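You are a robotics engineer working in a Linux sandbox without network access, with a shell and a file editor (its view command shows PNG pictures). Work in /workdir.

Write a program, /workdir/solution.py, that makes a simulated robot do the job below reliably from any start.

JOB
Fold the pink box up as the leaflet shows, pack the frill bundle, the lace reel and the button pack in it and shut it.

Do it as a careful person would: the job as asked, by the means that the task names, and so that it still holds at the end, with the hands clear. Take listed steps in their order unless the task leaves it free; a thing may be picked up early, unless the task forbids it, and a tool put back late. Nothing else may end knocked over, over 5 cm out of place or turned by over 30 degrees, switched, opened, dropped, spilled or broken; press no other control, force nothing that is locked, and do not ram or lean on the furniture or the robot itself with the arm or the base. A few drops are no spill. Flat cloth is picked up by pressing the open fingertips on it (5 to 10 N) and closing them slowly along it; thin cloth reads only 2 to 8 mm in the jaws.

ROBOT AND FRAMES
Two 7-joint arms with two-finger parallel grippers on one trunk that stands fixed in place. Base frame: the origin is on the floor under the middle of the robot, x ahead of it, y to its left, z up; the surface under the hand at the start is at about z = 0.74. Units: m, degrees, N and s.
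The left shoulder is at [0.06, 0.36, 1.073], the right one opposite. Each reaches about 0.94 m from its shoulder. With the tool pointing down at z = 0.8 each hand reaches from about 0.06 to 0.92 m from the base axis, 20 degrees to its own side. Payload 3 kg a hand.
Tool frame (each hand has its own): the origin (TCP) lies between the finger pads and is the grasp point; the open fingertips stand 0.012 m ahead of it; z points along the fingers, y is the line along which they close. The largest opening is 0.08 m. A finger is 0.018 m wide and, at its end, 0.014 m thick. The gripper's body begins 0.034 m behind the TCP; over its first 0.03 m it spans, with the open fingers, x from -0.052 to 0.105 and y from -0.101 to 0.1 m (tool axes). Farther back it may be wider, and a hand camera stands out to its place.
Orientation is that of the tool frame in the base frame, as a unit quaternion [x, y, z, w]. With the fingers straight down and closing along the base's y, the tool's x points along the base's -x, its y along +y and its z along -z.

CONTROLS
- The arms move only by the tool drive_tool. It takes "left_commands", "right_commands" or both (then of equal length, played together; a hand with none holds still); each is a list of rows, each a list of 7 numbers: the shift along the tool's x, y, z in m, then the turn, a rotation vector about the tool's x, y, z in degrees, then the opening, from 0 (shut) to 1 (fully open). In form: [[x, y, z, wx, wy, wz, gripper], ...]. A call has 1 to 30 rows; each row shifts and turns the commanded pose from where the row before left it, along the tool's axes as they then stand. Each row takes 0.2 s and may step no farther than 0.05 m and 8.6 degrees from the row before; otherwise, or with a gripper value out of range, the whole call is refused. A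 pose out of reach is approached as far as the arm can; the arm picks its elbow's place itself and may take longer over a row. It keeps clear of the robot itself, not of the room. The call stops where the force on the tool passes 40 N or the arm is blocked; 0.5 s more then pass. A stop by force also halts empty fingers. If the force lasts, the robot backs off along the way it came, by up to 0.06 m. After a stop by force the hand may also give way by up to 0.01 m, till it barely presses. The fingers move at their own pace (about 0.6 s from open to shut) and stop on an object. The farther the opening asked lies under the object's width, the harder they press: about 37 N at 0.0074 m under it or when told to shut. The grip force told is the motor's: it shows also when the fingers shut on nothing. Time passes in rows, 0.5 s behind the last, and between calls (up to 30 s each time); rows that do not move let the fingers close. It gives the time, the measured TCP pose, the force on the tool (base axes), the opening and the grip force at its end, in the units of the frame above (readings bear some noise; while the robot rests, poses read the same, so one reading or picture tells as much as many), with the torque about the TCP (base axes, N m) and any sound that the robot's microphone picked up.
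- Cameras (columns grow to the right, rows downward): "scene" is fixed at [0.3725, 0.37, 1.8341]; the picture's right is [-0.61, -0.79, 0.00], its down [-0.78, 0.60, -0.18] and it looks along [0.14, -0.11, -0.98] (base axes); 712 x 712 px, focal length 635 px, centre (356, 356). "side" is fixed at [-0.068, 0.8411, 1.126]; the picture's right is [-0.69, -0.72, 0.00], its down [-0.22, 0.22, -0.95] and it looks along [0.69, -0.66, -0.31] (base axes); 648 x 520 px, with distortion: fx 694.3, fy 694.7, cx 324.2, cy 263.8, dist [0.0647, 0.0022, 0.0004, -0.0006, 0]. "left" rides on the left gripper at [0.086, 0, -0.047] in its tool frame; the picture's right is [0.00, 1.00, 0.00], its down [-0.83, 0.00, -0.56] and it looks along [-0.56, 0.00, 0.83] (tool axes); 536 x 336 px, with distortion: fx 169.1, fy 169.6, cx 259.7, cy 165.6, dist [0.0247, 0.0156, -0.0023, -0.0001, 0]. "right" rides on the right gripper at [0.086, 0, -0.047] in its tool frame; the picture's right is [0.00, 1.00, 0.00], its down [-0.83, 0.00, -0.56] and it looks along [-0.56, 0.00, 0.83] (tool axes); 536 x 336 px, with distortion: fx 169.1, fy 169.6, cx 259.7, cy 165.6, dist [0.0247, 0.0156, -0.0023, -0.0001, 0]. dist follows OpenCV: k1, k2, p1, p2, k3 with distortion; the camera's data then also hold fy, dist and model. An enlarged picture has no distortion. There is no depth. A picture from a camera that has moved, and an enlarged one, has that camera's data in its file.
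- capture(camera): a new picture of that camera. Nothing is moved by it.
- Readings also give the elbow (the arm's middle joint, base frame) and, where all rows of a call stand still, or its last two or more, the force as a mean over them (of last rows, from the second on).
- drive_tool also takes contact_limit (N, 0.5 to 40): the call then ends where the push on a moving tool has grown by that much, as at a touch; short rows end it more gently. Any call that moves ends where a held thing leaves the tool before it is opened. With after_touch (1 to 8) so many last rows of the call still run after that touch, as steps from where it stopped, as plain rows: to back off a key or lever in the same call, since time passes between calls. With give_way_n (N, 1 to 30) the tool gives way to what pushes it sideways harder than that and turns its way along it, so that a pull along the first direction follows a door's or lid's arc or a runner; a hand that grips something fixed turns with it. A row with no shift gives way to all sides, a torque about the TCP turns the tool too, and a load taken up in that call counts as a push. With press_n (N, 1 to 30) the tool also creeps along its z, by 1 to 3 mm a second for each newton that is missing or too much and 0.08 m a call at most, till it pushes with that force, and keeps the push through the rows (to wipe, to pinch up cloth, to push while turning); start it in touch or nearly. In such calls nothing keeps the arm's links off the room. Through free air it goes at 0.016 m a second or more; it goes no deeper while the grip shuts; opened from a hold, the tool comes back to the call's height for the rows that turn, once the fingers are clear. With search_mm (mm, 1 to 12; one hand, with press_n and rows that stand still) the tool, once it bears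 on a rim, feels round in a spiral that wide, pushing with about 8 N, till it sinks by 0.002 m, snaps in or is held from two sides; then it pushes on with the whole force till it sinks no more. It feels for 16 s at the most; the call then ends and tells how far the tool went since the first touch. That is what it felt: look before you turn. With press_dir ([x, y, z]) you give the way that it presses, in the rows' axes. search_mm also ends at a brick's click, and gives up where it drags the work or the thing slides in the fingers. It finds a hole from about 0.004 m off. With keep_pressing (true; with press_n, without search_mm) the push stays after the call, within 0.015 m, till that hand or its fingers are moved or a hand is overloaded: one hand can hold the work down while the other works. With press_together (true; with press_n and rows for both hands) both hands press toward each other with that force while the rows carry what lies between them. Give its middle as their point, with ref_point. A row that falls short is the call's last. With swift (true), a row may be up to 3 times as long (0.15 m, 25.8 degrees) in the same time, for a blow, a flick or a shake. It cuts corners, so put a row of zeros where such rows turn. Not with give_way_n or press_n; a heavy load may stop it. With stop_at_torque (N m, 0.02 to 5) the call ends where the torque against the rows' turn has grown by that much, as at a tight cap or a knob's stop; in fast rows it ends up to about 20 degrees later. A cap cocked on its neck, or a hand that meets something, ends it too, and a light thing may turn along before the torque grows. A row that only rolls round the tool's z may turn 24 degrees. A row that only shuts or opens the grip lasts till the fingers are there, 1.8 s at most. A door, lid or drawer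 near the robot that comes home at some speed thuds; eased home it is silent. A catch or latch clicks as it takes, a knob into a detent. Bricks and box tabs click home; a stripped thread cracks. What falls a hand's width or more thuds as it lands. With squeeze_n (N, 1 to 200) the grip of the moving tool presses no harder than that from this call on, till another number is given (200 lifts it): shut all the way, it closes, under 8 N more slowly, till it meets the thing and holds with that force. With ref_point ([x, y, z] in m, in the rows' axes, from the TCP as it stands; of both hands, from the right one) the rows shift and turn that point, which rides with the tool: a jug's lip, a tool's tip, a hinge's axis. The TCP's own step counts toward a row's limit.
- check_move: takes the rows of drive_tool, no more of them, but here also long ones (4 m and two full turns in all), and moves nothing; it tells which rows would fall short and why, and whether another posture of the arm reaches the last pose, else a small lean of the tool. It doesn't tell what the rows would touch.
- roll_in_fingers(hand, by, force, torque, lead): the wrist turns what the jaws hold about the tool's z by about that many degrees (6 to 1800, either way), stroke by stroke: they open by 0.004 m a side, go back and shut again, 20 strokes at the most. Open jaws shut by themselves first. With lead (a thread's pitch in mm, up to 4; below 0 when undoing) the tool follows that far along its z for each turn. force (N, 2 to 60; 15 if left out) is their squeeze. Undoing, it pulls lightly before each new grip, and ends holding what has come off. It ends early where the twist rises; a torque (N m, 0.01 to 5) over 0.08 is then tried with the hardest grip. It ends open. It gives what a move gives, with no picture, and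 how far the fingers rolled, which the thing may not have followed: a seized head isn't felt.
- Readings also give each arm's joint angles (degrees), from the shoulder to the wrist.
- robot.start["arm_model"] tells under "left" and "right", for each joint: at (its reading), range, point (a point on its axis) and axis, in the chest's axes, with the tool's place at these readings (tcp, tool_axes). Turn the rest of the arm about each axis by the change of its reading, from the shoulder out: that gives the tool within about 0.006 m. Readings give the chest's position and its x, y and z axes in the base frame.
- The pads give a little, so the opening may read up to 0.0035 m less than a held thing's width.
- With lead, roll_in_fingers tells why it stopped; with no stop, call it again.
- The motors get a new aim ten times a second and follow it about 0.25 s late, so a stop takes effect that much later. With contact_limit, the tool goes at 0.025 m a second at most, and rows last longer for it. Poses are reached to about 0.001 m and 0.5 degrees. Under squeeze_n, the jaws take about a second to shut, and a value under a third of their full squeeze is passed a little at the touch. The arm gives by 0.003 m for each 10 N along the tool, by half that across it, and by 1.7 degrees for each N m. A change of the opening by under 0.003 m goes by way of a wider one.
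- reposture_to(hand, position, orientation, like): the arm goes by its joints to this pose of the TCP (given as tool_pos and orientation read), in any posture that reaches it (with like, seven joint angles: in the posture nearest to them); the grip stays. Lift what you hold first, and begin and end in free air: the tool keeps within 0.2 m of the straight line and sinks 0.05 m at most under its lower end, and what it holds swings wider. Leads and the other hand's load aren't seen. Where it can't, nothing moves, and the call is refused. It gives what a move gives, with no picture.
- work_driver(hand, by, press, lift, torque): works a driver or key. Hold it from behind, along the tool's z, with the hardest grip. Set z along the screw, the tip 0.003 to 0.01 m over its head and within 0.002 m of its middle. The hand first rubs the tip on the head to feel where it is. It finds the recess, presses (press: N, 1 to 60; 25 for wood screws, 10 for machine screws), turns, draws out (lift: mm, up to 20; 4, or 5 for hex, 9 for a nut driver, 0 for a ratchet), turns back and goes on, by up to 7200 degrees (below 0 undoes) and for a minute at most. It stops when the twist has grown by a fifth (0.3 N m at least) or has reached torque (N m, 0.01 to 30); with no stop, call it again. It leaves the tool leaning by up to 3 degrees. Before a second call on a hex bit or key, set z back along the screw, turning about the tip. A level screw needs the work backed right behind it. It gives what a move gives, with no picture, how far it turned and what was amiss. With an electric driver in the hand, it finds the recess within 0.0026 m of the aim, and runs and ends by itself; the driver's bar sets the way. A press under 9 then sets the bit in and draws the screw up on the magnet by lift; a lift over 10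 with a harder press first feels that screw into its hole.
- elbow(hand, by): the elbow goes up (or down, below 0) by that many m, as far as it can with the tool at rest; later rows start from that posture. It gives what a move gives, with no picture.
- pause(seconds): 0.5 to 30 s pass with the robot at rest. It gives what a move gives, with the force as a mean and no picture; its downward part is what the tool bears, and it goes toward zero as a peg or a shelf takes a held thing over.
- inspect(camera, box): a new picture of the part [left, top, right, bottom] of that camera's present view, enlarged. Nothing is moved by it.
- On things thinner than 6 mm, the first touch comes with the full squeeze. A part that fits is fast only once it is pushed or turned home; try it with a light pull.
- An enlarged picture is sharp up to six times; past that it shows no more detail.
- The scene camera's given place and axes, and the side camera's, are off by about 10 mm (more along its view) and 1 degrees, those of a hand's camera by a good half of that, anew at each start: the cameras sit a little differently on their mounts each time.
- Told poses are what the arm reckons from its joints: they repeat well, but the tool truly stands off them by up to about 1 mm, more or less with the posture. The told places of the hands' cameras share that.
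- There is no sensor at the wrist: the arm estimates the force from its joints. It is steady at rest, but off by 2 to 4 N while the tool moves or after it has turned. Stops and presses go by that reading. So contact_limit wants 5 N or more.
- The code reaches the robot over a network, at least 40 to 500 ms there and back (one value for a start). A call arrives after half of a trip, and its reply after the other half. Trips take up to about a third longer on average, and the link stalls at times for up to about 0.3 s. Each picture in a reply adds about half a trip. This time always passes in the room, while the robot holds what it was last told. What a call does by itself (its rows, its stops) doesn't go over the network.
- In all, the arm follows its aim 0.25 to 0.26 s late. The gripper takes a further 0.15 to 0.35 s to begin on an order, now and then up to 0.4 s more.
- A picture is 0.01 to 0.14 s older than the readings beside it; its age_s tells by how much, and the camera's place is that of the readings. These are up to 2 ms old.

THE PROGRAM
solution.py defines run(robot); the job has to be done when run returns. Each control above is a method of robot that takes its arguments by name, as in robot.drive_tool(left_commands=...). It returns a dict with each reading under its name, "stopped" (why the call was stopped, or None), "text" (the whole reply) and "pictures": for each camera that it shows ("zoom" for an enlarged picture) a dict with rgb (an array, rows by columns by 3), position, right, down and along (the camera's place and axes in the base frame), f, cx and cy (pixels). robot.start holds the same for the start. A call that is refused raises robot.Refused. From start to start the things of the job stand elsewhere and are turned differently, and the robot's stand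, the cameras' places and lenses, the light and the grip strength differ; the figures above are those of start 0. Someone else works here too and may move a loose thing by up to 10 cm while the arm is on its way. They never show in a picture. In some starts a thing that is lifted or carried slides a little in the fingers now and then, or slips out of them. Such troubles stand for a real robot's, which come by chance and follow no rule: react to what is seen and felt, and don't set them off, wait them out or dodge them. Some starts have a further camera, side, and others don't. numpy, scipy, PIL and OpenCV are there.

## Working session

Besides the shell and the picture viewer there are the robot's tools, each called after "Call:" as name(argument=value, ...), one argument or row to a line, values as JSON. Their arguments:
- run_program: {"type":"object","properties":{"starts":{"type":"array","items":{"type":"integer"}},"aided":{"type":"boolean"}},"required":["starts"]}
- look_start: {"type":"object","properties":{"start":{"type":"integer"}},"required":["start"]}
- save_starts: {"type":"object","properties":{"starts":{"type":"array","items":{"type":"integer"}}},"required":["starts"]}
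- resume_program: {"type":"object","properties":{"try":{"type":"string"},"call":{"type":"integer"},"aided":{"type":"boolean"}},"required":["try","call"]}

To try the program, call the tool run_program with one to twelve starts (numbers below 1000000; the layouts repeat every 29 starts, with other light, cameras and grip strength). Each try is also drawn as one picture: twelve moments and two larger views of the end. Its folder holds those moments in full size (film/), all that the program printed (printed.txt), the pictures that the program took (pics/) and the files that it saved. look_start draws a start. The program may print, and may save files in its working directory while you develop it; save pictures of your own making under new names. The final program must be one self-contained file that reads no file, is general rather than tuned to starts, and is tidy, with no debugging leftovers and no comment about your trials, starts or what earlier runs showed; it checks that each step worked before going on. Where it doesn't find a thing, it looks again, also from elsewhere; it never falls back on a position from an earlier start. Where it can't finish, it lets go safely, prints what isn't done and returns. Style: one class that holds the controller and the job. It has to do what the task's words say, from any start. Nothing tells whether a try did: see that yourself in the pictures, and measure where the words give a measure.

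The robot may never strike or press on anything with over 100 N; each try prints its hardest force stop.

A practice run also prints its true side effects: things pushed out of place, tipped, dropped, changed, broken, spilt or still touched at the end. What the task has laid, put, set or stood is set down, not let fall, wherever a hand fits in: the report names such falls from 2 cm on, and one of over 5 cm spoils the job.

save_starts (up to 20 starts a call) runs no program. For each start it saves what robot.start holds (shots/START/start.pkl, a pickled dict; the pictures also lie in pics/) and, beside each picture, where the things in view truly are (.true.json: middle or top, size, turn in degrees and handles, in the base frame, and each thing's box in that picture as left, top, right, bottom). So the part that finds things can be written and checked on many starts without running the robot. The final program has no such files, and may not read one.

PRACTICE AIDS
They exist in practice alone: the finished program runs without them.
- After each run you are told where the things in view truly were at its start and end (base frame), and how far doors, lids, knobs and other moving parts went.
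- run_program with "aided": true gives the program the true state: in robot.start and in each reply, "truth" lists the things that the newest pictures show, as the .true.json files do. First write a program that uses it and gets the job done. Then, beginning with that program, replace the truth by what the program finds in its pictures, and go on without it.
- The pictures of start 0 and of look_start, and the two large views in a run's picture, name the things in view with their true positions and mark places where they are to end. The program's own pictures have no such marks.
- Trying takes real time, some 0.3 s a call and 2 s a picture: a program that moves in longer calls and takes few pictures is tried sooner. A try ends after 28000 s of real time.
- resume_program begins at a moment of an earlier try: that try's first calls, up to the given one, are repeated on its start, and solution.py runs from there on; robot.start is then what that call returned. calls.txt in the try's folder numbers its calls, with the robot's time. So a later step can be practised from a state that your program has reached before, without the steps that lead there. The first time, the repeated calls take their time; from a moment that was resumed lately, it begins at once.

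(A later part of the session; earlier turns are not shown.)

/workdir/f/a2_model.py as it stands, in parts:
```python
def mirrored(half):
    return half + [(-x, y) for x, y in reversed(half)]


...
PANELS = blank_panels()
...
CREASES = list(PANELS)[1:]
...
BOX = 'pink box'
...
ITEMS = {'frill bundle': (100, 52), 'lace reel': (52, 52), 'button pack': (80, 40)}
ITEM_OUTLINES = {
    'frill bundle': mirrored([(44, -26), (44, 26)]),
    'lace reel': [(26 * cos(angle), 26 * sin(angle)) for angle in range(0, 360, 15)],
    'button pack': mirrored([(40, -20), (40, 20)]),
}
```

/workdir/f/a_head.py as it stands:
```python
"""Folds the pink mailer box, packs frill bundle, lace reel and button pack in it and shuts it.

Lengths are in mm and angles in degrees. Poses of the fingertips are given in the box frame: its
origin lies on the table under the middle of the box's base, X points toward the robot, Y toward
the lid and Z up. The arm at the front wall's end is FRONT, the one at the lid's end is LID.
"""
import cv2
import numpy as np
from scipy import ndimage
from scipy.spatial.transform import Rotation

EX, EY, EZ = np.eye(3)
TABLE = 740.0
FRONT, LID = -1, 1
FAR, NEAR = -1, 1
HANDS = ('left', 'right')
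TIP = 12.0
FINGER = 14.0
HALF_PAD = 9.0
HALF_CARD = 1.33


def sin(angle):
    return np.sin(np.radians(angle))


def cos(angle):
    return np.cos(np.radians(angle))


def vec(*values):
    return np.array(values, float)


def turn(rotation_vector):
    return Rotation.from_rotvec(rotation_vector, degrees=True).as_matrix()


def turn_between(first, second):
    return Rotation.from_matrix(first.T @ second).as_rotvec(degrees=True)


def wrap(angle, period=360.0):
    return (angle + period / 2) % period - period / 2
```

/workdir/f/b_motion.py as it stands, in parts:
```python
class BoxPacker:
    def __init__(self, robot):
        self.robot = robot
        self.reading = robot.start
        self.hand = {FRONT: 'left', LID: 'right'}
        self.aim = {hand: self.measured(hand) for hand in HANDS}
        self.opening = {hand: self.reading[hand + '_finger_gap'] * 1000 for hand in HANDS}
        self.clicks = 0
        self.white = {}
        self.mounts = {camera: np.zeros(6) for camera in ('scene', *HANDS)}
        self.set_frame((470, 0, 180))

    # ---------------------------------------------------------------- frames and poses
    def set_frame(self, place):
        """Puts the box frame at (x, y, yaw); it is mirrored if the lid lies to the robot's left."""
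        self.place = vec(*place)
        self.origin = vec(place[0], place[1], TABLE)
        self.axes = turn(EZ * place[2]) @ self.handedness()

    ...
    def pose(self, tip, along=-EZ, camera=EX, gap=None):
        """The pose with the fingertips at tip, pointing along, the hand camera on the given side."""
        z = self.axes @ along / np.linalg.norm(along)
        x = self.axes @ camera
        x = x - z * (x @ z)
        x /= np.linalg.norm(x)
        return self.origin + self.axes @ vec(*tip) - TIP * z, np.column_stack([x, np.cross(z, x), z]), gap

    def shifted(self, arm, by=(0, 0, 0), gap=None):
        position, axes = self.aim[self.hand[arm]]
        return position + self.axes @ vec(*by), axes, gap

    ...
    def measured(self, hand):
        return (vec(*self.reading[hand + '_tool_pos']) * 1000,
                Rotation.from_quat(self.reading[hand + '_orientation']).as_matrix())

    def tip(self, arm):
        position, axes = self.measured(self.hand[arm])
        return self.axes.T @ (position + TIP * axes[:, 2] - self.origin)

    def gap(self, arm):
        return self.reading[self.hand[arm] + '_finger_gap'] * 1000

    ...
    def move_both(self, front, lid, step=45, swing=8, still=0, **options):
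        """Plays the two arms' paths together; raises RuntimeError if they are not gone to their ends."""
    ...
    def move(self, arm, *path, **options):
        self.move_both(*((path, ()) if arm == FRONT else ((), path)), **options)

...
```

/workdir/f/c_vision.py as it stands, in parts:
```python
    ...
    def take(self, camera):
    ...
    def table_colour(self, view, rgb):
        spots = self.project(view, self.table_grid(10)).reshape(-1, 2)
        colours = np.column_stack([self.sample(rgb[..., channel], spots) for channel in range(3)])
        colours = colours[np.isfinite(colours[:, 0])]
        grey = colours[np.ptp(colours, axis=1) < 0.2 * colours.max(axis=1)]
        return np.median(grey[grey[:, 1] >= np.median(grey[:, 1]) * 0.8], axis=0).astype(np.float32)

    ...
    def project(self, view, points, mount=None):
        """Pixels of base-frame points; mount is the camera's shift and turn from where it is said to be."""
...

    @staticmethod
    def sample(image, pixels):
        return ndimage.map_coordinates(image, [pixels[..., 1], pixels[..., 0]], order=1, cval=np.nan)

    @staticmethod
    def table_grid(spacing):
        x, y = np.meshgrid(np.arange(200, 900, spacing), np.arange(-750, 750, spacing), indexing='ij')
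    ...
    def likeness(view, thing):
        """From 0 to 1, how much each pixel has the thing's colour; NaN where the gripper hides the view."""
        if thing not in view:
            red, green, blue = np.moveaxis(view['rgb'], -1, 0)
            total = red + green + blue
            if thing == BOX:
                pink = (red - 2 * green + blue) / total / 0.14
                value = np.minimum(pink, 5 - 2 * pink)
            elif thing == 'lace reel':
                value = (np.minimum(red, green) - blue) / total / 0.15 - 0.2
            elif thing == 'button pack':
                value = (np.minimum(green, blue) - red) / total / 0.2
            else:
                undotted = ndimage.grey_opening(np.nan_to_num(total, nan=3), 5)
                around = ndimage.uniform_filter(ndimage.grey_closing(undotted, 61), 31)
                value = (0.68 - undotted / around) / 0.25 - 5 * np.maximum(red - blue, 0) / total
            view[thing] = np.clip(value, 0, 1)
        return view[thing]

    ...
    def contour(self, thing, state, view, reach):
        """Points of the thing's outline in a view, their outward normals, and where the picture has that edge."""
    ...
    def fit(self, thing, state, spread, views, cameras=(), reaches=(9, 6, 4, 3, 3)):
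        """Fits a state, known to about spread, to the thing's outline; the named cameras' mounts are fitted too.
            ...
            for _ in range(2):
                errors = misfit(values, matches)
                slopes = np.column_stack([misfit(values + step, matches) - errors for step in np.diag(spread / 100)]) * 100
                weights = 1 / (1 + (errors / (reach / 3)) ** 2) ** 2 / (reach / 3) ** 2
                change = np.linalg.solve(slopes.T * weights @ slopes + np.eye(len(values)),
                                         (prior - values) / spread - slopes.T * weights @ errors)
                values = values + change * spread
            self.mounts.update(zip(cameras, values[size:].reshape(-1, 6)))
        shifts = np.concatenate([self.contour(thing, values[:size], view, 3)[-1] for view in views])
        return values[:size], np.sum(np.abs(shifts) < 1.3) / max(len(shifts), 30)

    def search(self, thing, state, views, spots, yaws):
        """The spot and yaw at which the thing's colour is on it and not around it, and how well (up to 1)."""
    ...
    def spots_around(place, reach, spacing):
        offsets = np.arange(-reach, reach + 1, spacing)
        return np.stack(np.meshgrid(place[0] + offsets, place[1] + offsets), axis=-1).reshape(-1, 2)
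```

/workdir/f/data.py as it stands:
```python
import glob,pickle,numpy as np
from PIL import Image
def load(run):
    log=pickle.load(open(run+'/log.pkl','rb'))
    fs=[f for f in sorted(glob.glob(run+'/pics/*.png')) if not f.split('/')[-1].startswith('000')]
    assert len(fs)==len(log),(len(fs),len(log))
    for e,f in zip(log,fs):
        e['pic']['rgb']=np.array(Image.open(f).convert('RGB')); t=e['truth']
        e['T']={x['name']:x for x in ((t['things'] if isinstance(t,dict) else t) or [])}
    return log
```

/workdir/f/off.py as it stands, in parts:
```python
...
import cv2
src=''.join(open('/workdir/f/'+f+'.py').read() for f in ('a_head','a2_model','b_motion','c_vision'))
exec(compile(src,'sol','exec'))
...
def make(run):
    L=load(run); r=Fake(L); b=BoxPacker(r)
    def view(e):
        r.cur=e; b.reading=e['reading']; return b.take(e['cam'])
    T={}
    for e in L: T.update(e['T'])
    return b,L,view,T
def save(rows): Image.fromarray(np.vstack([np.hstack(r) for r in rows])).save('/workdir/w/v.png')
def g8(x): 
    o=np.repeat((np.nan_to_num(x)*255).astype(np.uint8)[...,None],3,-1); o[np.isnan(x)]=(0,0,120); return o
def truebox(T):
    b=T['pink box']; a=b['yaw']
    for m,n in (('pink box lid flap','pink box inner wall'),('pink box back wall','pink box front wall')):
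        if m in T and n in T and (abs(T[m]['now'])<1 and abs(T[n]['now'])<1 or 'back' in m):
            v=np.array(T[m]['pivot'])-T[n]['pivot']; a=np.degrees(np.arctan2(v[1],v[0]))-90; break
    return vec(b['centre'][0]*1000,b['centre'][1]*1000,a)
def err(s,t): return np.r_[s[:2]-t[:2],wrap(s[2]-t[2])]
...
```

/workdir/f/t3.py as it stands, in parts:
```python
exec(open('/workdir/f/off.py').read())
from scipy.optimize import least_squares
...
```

```bash
cd /workdir && python3 - <<'E'
s=open('f/a_head.py').read()
s=s.replace("FRONT, LID = -1, 1\nFAR, NEAR = -1, 1\n","ARMS = FRONT, LID = -1, 1\nSIDES = FAR, NEAR = -1, 1\n")
s+='''
def tool_pose(tip, along, camera, gap=None):
    """TCP, tool axes and opening for fingertips at tip that point along, the hand camera on the given side."""
    z = along / np.linalg.norm(along)
    x = camera - z * (camera @ z)
    x = x / np.linalg.norm(x)
    return tip - TIP * z, np.column_stack([x, np.cross(z, x), z]), gap


def heading(angle):
    return vec(cos(angle), sin(angle))


def underside(angle):
    """The outer normal of a panel that has been raised by angle, as (out, up)."""
    return vec(sin(angle), -cos(angle))


def leading_corner(angle, lean, length, lap):
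    """Where, as (out, up) from the crease, the corner of a leaning finger is that pushes a panel from outside."""
    edge = length * heading(angle) + HALF_CARD * underside(angle)
    return edge - lap * (vec(sin(lean), cos(lean)) if angle + lean < 90 else heading(angle))

'''
open('f/a_head.py','w').write(s)
s=open('f/b_motion.py').read()
i=s.index('        """The pose with the fingertips'); j=s.index('    def shifted')
s=s[:i]+"        return tool_pose(self.origin + self.axes @ vec(*tip), self.axes @ along, self.axes @ camera, gap)\n\n"+s[j:]
s=s.replace("        self.white = {}\n","        self.white = {}\n        self.box = np.zeros(3 + len(CREASES))\n        self.items = {}\n")
s+='''
    def move_pair(self, path, **options):
        """Moves both arms; path(arm) gives the poses of each."""
        self.move_both(path(FRONT), path(LID), **options)

    def grip(self, arm, thinnest, thickest, **options):
        self.move(arm, self.shifted(arm, gap=0), **options)
        if not thinnest <= self.gap(arm) <= thickest:
            raise RuntimeError(f'the fingers shut at {self.gap(arm):.0f} mm')

    def let_go(self, arm):
        self.move(arm, self.shifted(arm, gap=30))
        self.move(arm, self.shifted(arm, (0, 0, 75)))

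    def feel_table(self, pose_at):
        """Sets both hands' tips on the table, pose_at(arm, height), and returns heights that just clear it."""
        self.move_pair(lambda arm: [pose_at(arm, 6)], step=8)
        self.move_pair(lambda arm: [pose_at(arm, -1.2)], step=3)
        felt = {arm: self.tip(arm)[2] for arm in ARMS}
        if max(felt.values()) > 2.2:
            raise RuntimeError('a finger came down on something')
        heights = {arm: (felt[arm] if felt[arm] > -0.7 else 0.4) + 0.6 for arm in ARMS}
        self.move_pair(lambda arm: [pose_at(arm, heights[arm])])
        return heights

    def withdraw(self):
        """Frees both hands from whatever they touch and lifts them."""
        for arm in ARMS:
            hand = self.hand[arm]
            self.aim[hand] = position, axes = self.measured(hand)
            if self.tip(arm)[2] < 140:
                back = position - 25 * axes[:, 2]
                for pose in ((position, axes, min(80, self.gap(arm) + 16)), (back, axes, None),
                             (vec(*back[:2], TABLE + 170), axes, None)):
                    try:
                        self.move(arm, pose, step=15)
                    except RuntimeError as trouble:
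                        print(f'While drawing the {hand} hand back: {trouble}')
'''
open('f/b_motion.py','w').write(s)
E
cat > f/d_survey.py <<'E'

    # ---------------------------------------------------------------- the table

    def overview(self):
        """Views of the whole table, with the hands high over its two ends."""
        self.move_pair(lambda arm: [tool_pose(vec(420, 450 * self.side_of(arm), TABLE + 290), -EZ - EX / 4, -EX, 80)], still=3)
        return [self.take(camera) for camera in (*HANDS, 'scene')]

    def side_of(self, arm):
        return 1 if self.hand[arm] == 'left' else -1

    def survey(self):
        """Finds the flat blank, and from it how the cameras truly sit. Returns the views."""
        spots = self.table_grid(25)[4:-4, 12:-12, :2].reshape(-1, 2)
        spread = np.concatenate([(30, 30, 10), np.full(len(CREASES), 0.01)])
        for _ in range(4):
            for mount in self.mounts.values():
                mount[:] = 0
            views = self.overview()
            rough, _ = self.search(BOX, np.zeros_like(self.box), views, spots, range(0, 360, 12))
            middle = rough[:2] + 70 * heading(rough[2] + 90)
            x = np.clip(middle[0], 470, 600)
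            for back, apart, height, sideways in ((40, 190, 230, False), (0, 170, 200, True)):
                self.move_pair(lambda arm: [tool_pose(
                    vec(x - back, middle[1] + apart * self.side_of(arm), TABLE + height),
                    -EZ, self.side_of(arm) * EY if sideways else -EX)], still=3)
                views += [self.take(hand) for hand in HANDS]
            close, fits = views[3:], []
            for yaw in (rough[2], rough[2] + 180):
                near = self.spots_around(middle - 70 * heading(yaw + 90), 42, 7)
                state, _ = self.search(BOX, rough, close, near, yaw + np.arange(-12, 13, 3))
                fits.append(self.fit(BOX, state, spread, close, reaches=(14, 10, 7, 5)))
            state = max(fits, key=lambda found: found[1])[0]
            self.box, _ = self.fit(BOX, state, spread, close, HANDS, (9, 6, 4, 3, 3, 3))
            if all(self.borne_out(BOX, self.box, [view]) > 0.6 for view in close):
                self.fit(BOX, self.box, spread / 1e4, views[2:3], ['scene'], (25, 18, 12, 9, 6, 4, 3))
                if cos(self.box[2]) > 0:
                    self.hand = {FRONT: 'right', LID: 'left'}
                self.set_frame(self.box[:3])
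                return views
            print('The views of the blank disagree; looking again.')
        raise RuntimeError('the flat box was not found')

    def footprint(self, outline, place, margin=0):
        """The cells of the table's map that an outline at (x, y, yaw) covers."""
        corners = vec(*outline) @ turn(EZ * place[2])[:2, :2].T + place[:2]
        cells = np.zeros(MAP.shape[:2], np.uint8)
        cv2.fillPoly(cells, [np.round((corners - MAP[0, 0, :2])[:, ::-1] / CELL).astype(np.int32)], 1)
        return self.clearance(cells > 0) <= margin

    @staticmethod
    def clearance(blocked):
        return cv2.distanceTransform((~blocked).astype(np.uint8), cv2.DIST_L2, 5) * CELL

    def item_cells(self, name, margin=0):
        length, width = ITEMS[name]
        outline = ITEM_OUTLINES[name] if length == width else mirrored([(length / 2, -width / 2), (length / 2, width / 2)])
        return self.footprint(outline, self.items[name], margin)

    def map_table(self, views):
        """Marks the cells where the table is bare, or bears only the blank or the items."""
        loose = np.any([self.footprint(panel[3], self.box, 15) for panel in PANELS.values()], axis=0)
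        loose |= np.any([self.item_cells(name, 25) for name in ITEMS], axis=0)
        self.table = np.zeros(MAP.shape[:2], bool)
        for view in views:
            pixels = self.project(view, MAP)
            colour = np.log([self.sample(view['rgb'][..., channel], pixels) for channel in range(3)])
            rough = np.hypot(*np.gradient(colour.mean(axis=0)))
            with np.errstate(invalid='ignore'):
                bare = (np.ptp(colour, axis=0) < 0.16) & (rough < 0.035) & (colour.mean(axis=0) > -0.6)
            bare &= np.linalg.norm(MAP - view['position'], axis=2) < 1.7 * (view['position'][2] - TABLE)
            parts, _ = ndimage.label(ndimage.binary_opening(bare, np.ones((5, 5))))
            self.table |= np.isin(parts, np.unique(parts[ndimage.binary_dilation(loose, iterations=2) & (parts > 0)]))
        rows = (self.table.sum(axis=1) * CELL > 200).nonzero()[0]
        if not len(rows):
            raise RuntimeError('the table was not made out')
        self.table[rows[0]:] |= loose[rows[0]:]
        self.table[:rows[0]] = False
        self.table = ndimage.binary_closing(self.table, iterations=2)
        return MAP[rows[0], 0, 0]
E
python3 - <<'E'
import re
s=open('/workdir/f/c_vision.py').read()
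s=s.replace("""        shifts = np.concatenate([self.contour(thing, values[:size], view, 3)[-1] for view in views])
        return values[:size], np.sum(np.abs(shifts) < 1.3) / max(len(shifts), 30)
""","""        return values[:size], self.borne_out(thing, values[:size], views)

    def borne_out(self, thing, state, views):
        shifts = np.concatenate([self.contour(thing, state, view, 3)[-1] for view in views])
        return np.sum(np.abs(shifts) < 1.5) / max(len(shifts), 30)
""")
s=s.replace("""    @staticmethod
    def table_grid(spacing):
        x, y = np.meshgrid(np.arange(200, 900, spacing), np.arange(-750, 750, spacing), indexing='ij')
        return np.stack([x, y, np.full(x.shape, TABLE)], axis=-1)

""","").replace("self.table_grid(10)","MAP[::2, ::2]")
s+='''
    def find_item(self, name, views, spots):
        """The item's x, y and yaw if it shows at one of the spots, else None."""
        yaws = [0] if name == 'lace reel' else range(0, 180, 20)
        state, _ = self.search(name, np.zeros(3), views, spots, yaws)
        yaws = [0] if name == 'lace reel' else state[2] + np.arange(-16, 17, 4)
        state, score = self.search(name, state, views, self.spots_around(state, 12, 2), yaws)
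        state, _ = self.fit(name, state, vec(3, 3, 4), views, reaches=(5, 4, 3))
        self.score = score
        return state if score > 0.35 else None
'''
open('/workdir/f/c_vision.py','w').write(s)
s=open('/workdir/f/d_survey.py').read()
s=s.replace("self.table_grid(25)[4:-4, 12:-12, :2]","MAP[20:-20:5, 60:-60:5, :2]")
open('/workdir/f/d_survey.py','w').write(s)
s=open('/workdir/f/a2_model.py').read()
s+='''CELL = 5
MAP = np.stack(np.meshgrid(np.arange(200, 900, CELL), np.arange(-750, 750, CELL), [TABLE], indexing='ij'), axis=-1)[:, :, 0]
'''
open('/workdir/f/a2_model.py','w').write(s)
s=open('/workdir/f/off.py').read()
s=s.replace("'c_vision'))","'c_vision','d_survey'))")
open('/workdir/f/off.py','w').write(s)
E
cat > f/t4.py <<'E'
exec(open('/workdir/f/off.py').read())
import time
ims=[]
for run in sorted(glob.glob(sys.argv[1] if len(sys.argv)>1 else 'runs/033*')):
    b,L,view,T=make(run); t=truebox(T); t0=time.time()
    V=[view(e) for e in L[:7]]; q=[V[1],V[2],V[0]]+V[3:] if L[0]['cam']=='scene' else V[:]
    b.move_pair=lambda *a,**k:None; b.take=lambda c:q.pop(0)
    views=b.survey(); o=f"{run[-7:]} box {err(b.box,t)} t{time.time()-t0:.1f}"; t0=time.time()
    for name in ITEMS:
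        b.items[name]=s=b.find_item(name,views[:3],MAP[10:-10:2,20:-20:2,:2].reshape(-1,2)); tt=vec(*T[name]['centre'][:2],0)*1000
        o+=f" | {name[:5]} {None if s is None else np.r_[s[:2]-tt[:2],wrap(s[2]-T[name]['yaw'],180)*(name!='lace reel')]} {b.score:.2f}"
        if s is None: b.items[name]=tt
    near=b.map_table(views); print(o,'near',near,'t %.1f'%(time.time()-t0))
    sc=views[2]; px=b.project(sc,MAP); im=np.nan_to_num(np.stack([b.sample(sc['rgb'][...,c],px) for c in range(3)],-1)*130).clip(0,255)
    im[b.table]=im[b.table]*0.6+(0,90,0); ims.append(cv2.resize(im[::-1,::-1].astype(np.uint8),None,fx=1.6,fy=1.6))
ims+=[ims[0]*0]*(-len(ims)%3); save([ims[i:i+3] for i in range(0,len(ims),3)])
E
python3 f/t4.py
```

```text
_start0 box [ 1.7 -0.5 -0.2] t1.9 | frill [  330.9 -1048.6    -4.5] 0.44 | lace  [-1.8  4.1  0. ] 0.59 | butto [ 0.4 -1.1  0.4] 0.71 near 360.0 t 1.4
start15 box [ 0.8 -1.3 -0.5] t2.0 | frill [ 34.6 242.4  83. ] 0.53 | lace  None 0.33 | butto [-1.2 -0.6 -0.6] 0.65 near 260.0 t 1.4
start17 box [-1.4  0.9  0.4] t2.0 | frill None 0.35 | lace  None 0.29 | butto [1.  0.9 0.1] 0.75 near 280.0 t 1.3
_start2 box [-2.3  0.   0.1] t2.0 | frill [188.3 249.7  85.3] 0.50 | lace  [-0.1  0.2 -0. ] 0.44 | butto [-0.8  2.5  0.6] 0.69 near 430.0 t 1.3
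start20 box [-1.4  1.2  0.1] t1.9 | frill [-11.9   1.9  -4.1] 0.45 | lace  [0.5 2.3 0. ] 0.49 | butto [-0.2  1.9  0.5] 0.76 near 200.0 t 1.3
start25 box [-0.4 -1.1 -0.3] t2.0 | frill [4.7 2.3 1.4] 0.60 | lace  [-1.6 -1.   0. ] 0.52 | butto [-1.1 -0.8 -0.9] 0.71 near 435.0 t 1.3
start28 box [-2.  -1.8  0.3] t1.8 | frill [-6.7 -8.   1.3] 0.55 | lace  [-0.  -1.8  0. ] 0.62 | butto [ 1.6 -1.2 -0.4] 0.80 near 260.0 t 1.2
_start6 box [ 0.7 -0.6 -0.1] t1.8 | frill [ 3.9 -6.9 -0.5] 0.51 | lace  [-1.1  0.6  0. ] 0.47 | butto [-1.9  1.   0.2] 0.74 near 305.0 t 1.1
_start8 box [ 0.1 -0.1 -0.2] t1.6 | frill [ -5.5 -10.    1.2] 0.53 | lace  [ 0.1 -1.   0. ] 0.45 | butto [1.7 0.6 0.2] 0.81 near 280.0 t 1.0
_start9 box [ 1.7 -0.7 -0. ] t1.7 | frill [-1.  -2.3  1.9] 0.55 | lace  [ 1.7  0.4 -0. ] 0.52 | butto [-0.9  1.  -0.6] 0.65 near 235.0 t 1.3
```

View /workdir/w/v.png

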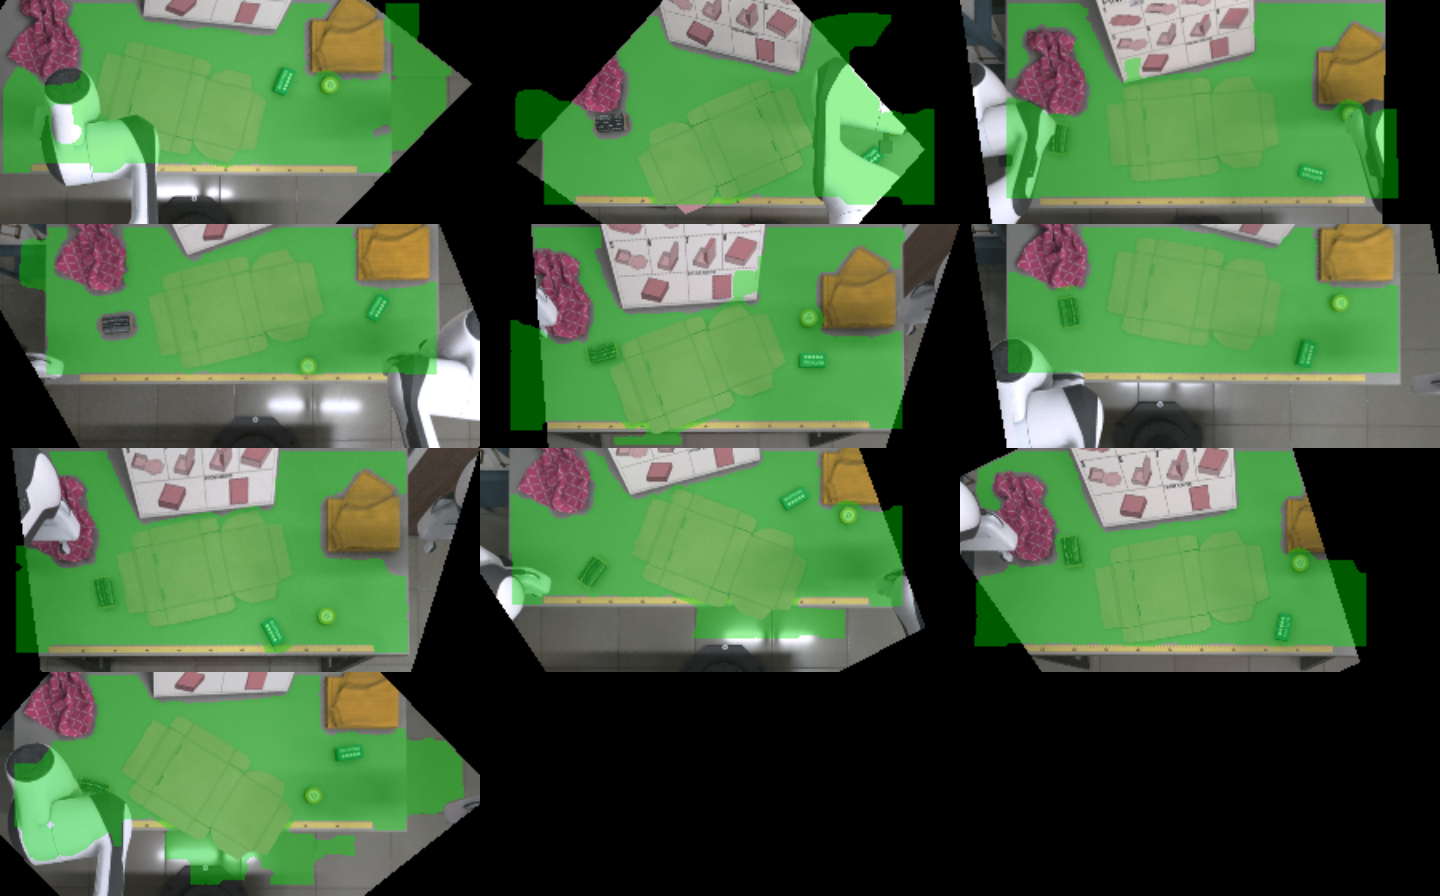

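```bash
cd /workdir && cat > f/t5.py <<'E'
exec(open('/workdir/f/off.py').read())
rows=[[] for _ in range(4)]
for run in sorted(glob.glob('runs/033*'))[:7]:
    b,L,view,T=make(run); V=[view(e) for e in L[:7]]; q=[V[1],V[2],V[0]]+V[3:]
    b.move_pair=lambda *a,**k:None; b.take=lambda c:q.pop(0); b.survey()
    name='frill bundle'; c=vec(*T[name]['centre'])*1000; R=turn(EZ*T[name]['yaw'])
    g=np.stack(np.meshgrid(np.arange(-70,70,.65),np.arange(-50,50,.65),[7]),-1)[:,:,0]@R.T+c
    for j,i in enumerate((1,3)):
        v=V[i]; px=b.project(v,g); im=np.stack([b.sample(L[i]['pic']['rgb'][...,k].astype(float),px) for k in range(3)],-1); im=np.nan_to_num(im*1.5).clip(0,255).astype(np.uint8).copy()
        f=g8(b.sample(b.likeness(v,name),px))
        for x in (im,f): cv2.rectangle(x,(int(20/.65),int(24/.65)),(int(120/.65),int(76/.65)),(255,0,0))
        rows[2*j].append(im); rows[2*j+1].append(f)
save(rows)
E
python3 f/t5.py
```

```text
(no output)
```

View /workdir/w/v.png

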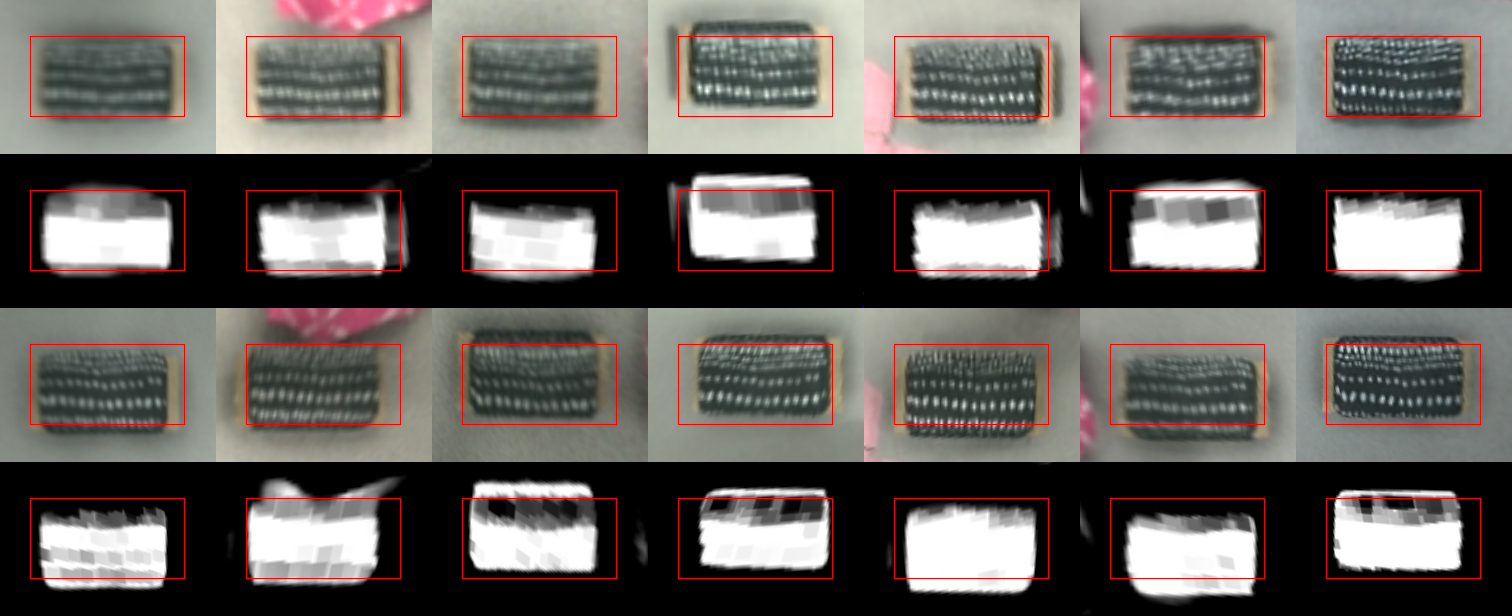

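```bash
cd /workdir && python3 - <<'E'
s=open('f/c_vision.py').read()
i=s.index("                undotted = "); j=s.index("            view[thing] = ")
s=s[:i]+"""                bright = np.nan_to_num(total, nan=3)
                ground, dots = ndimage.grey_opening(bright, 5), ndimage.grey_closing(bright, 5)
                around = ndimage.uniform_filter(ndimage.grey_closing(ground, 61), 31)
                value = (0.64 - (2 * ground - dots) / around) / 0.25 - 10 * np.maximum(red - blue, 0) / total
"""+s[j:]
open('f/c_vision.py','w').write(s)
s=open('f/a2_model.py').read()
s=s.replace("mirrored([(44, -26), (44, 26)])","mirrored([(41, -24), (41, 24)])")
open('f/a2_model.py','w').write(s)
s=open('f/d_survey.py').read()
i=s.index("    def map_table")
s=s[:i]+'''    def from_above(self, view):
        pixels = self.project(view, MAP)
        return np.log([self.sample(view['rgb'][..., channel], pixels) for channel in range(3)])

    def map_table(self, views):
        """Finds the table by the tape along its edge, the items on it, and the cells where nothing else lies."""
        tape, bare = np.zeros((2, *MAP.shape[:2]), bool)
        for view in views:
            red, green, blue = colour = self.from_above(view)
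            sharp = np.linalg.norm(MAP - view['position'], axis=2) < 1.7 * (view['position'][2] - TABLE)
            even = np.hypot(*np.gradient(green)) < 0.035
            tape |= sharp & (green - blue > 0.35) & (np.abs(red - green) < 0.2) & (green > -0.4)
            bare |= ndimage.binary_opening(sharp & even & (np.ptp(colour, axis=0) < 0.16) & (green > -0.6), np.ones((5, 5)))
        row = tape.sum(axis=1).argmax()
        if tape[row].sum() * CELL < 400:
            raise RuntimeError("the table's edge was not made out")
        ends = np.percentile(MAP[row, tape[row], 1], (1, 99))
        self.edge = MAP[row, 0, 0] - 20
        self.table = (MAP[..., 0] > self.edge + 20) & (MAP[..., 1] > ends[0] - 110) & (MAP[..., 1] < ends[1] + 110)
        hand_views = [view for view in views if view['camera'] in HANDS]
        for name in ITEMS:
            self.items[name] = self.find_item(name, hand_views, MAP[::2, ::2][self.table[::2, ::2], :2])
            if self.items[name] is None:
                self.seek(name)
        bare |= np.any([self.footprint(panel[3], self.box, 15) for panel in PANELS.values()], axis=0)
        bare |= np.any([self.item_cells(name, 12) for name in ITEMS], axis=0) | (MAP[..., 0] < self.edge + 45)
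        parts, _ = ndimage.label(bare & self.table)
        self.bare = ndimage.binary_closing(parts == np.bincount(parts[parts > 0]).argmax(), iterations=2)
'''
open('f/d_survey.py','w').write(s)
s=open('f/t4.py').read()
i=s.index("    for name in ITEMS:"); j=s.index("    sc=views[2]")
s=s[:i]+'''    S=[]; fi=b.find_item
    def f(*a): r=fi(*a); S.append(b.score); return r
    b.find_item=f; b.seek=lambda n:b.items.update({n:vec(0,0,0)}); b.map_table(views)
    for name,x in zip(ITEMS,S):
        s=b.items[name]; tt=vec(*T[name]['centre'][:2],0)*1000
        o+=f" | {name[:5]} {np.r_[s[:2]-tt[:2],wrap(s[2]-T[name]['yaw'],180)*(name!='lace reel')]} {x:.2f}"
    print(o,'edge',b.edge,'t %.1f'%(time.time()-t0))
'''+s[j:].replace('b.table','b.bare')
open('f/t4.py','w').write(s)
E
python3 f/t4.py
```

```text
_start0 box [ 1.7 -0.5 -0.2] t2.0 | frill [ 1.4  0.7 -0.1] 0.44 | lace  [-628.  276.    0.] 0.32 | butto [ 0.7 -0.8  0.6] 0.54 edge 350.0 t 2.2
start15 box [ 0.8 -1.3 -0.5] t1.9 | frill [ 3.5 -7.6 -1.7] 0.50 | lace  [-2.2 -0.4  0. ] 0.45 | butto [-1.4 -0.4 -0.9] 0.63 edge 250.0 t 2.2
start17 box [-1.4  0.9  0.4] t2.0 | frill [ -3.   -9.8 -24.6] 0.44 | lace  [-533.  470.   -0.] 0.24 | butto [ 0.9  1.1 -0.2] 0.55 edge 245.0 t 2.1
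_start2 box [-2.3  0.   0.1] t1.8 | frill [-5.  -6.9  2.4] 0.65 | lace  [-1.4  0.4 -0. ] 0.51 | butto [-1.9  2.3  0.2] 0.54 edge 395.0 t 1.6
start20 box [-1.4  1.2  0.1] t1.8 | frill [-3.6 -0.  -2.5] 0.59 | lace  [-0.2  1.2  0. ] 0.37 | butto [-0.8  2.9  0.4] 0.65 edge 245.0 t 2.0
start25 box [-0.4 -1.1 -0.3] t1.8 | frill [-5.6 -4.5 11.5] 0.46 | lace  [-1.7 -1.   0. ] 0.37 | butto [-1.  -0.4 -0.8] 0.53 edge 395.0 t 1.6
start28 box [-2.  -1.8  0.3] t1.7 | frill [-2.8 -3.9  0.2] 0.56 | lace  [-365.  267.    0.] 0.35 | butto [ 1.7 -3.   0.7] 0.75 edge 245.0 t 1.8
_start6 box [ 0.7 -0.6 -0.1] t1.7 | frill [ 3.7 -5.  -2.6] 0.56 | lace  [-683.  401.    0.] 0.30 | butto [-1.4  0.9  0.2] 0.78 edge 395.0 t 1.6
_start8 box [ 0.1 -0.1 -0.2] t1.9 | frill [-3.8 -5.4  1.1] 0.52 | lace  [-532.  313.    0.] 0.33 | butto [ 0.5  0.3 -0. ] 0.47 edge 245.0 t 2.1
_start9 box [ 1.7 -0.7 -0. ] t1.9 | frill [3.3 1.2 0.8] 0.69 | lace  [ 0.3 -0.3 -0. ] 0.39 | butto [-0.2  0.2 -0.6] 0.55 edge 400.0 t 1.7sol:528: RuntimeWarning: overflow encountered in multiply
```

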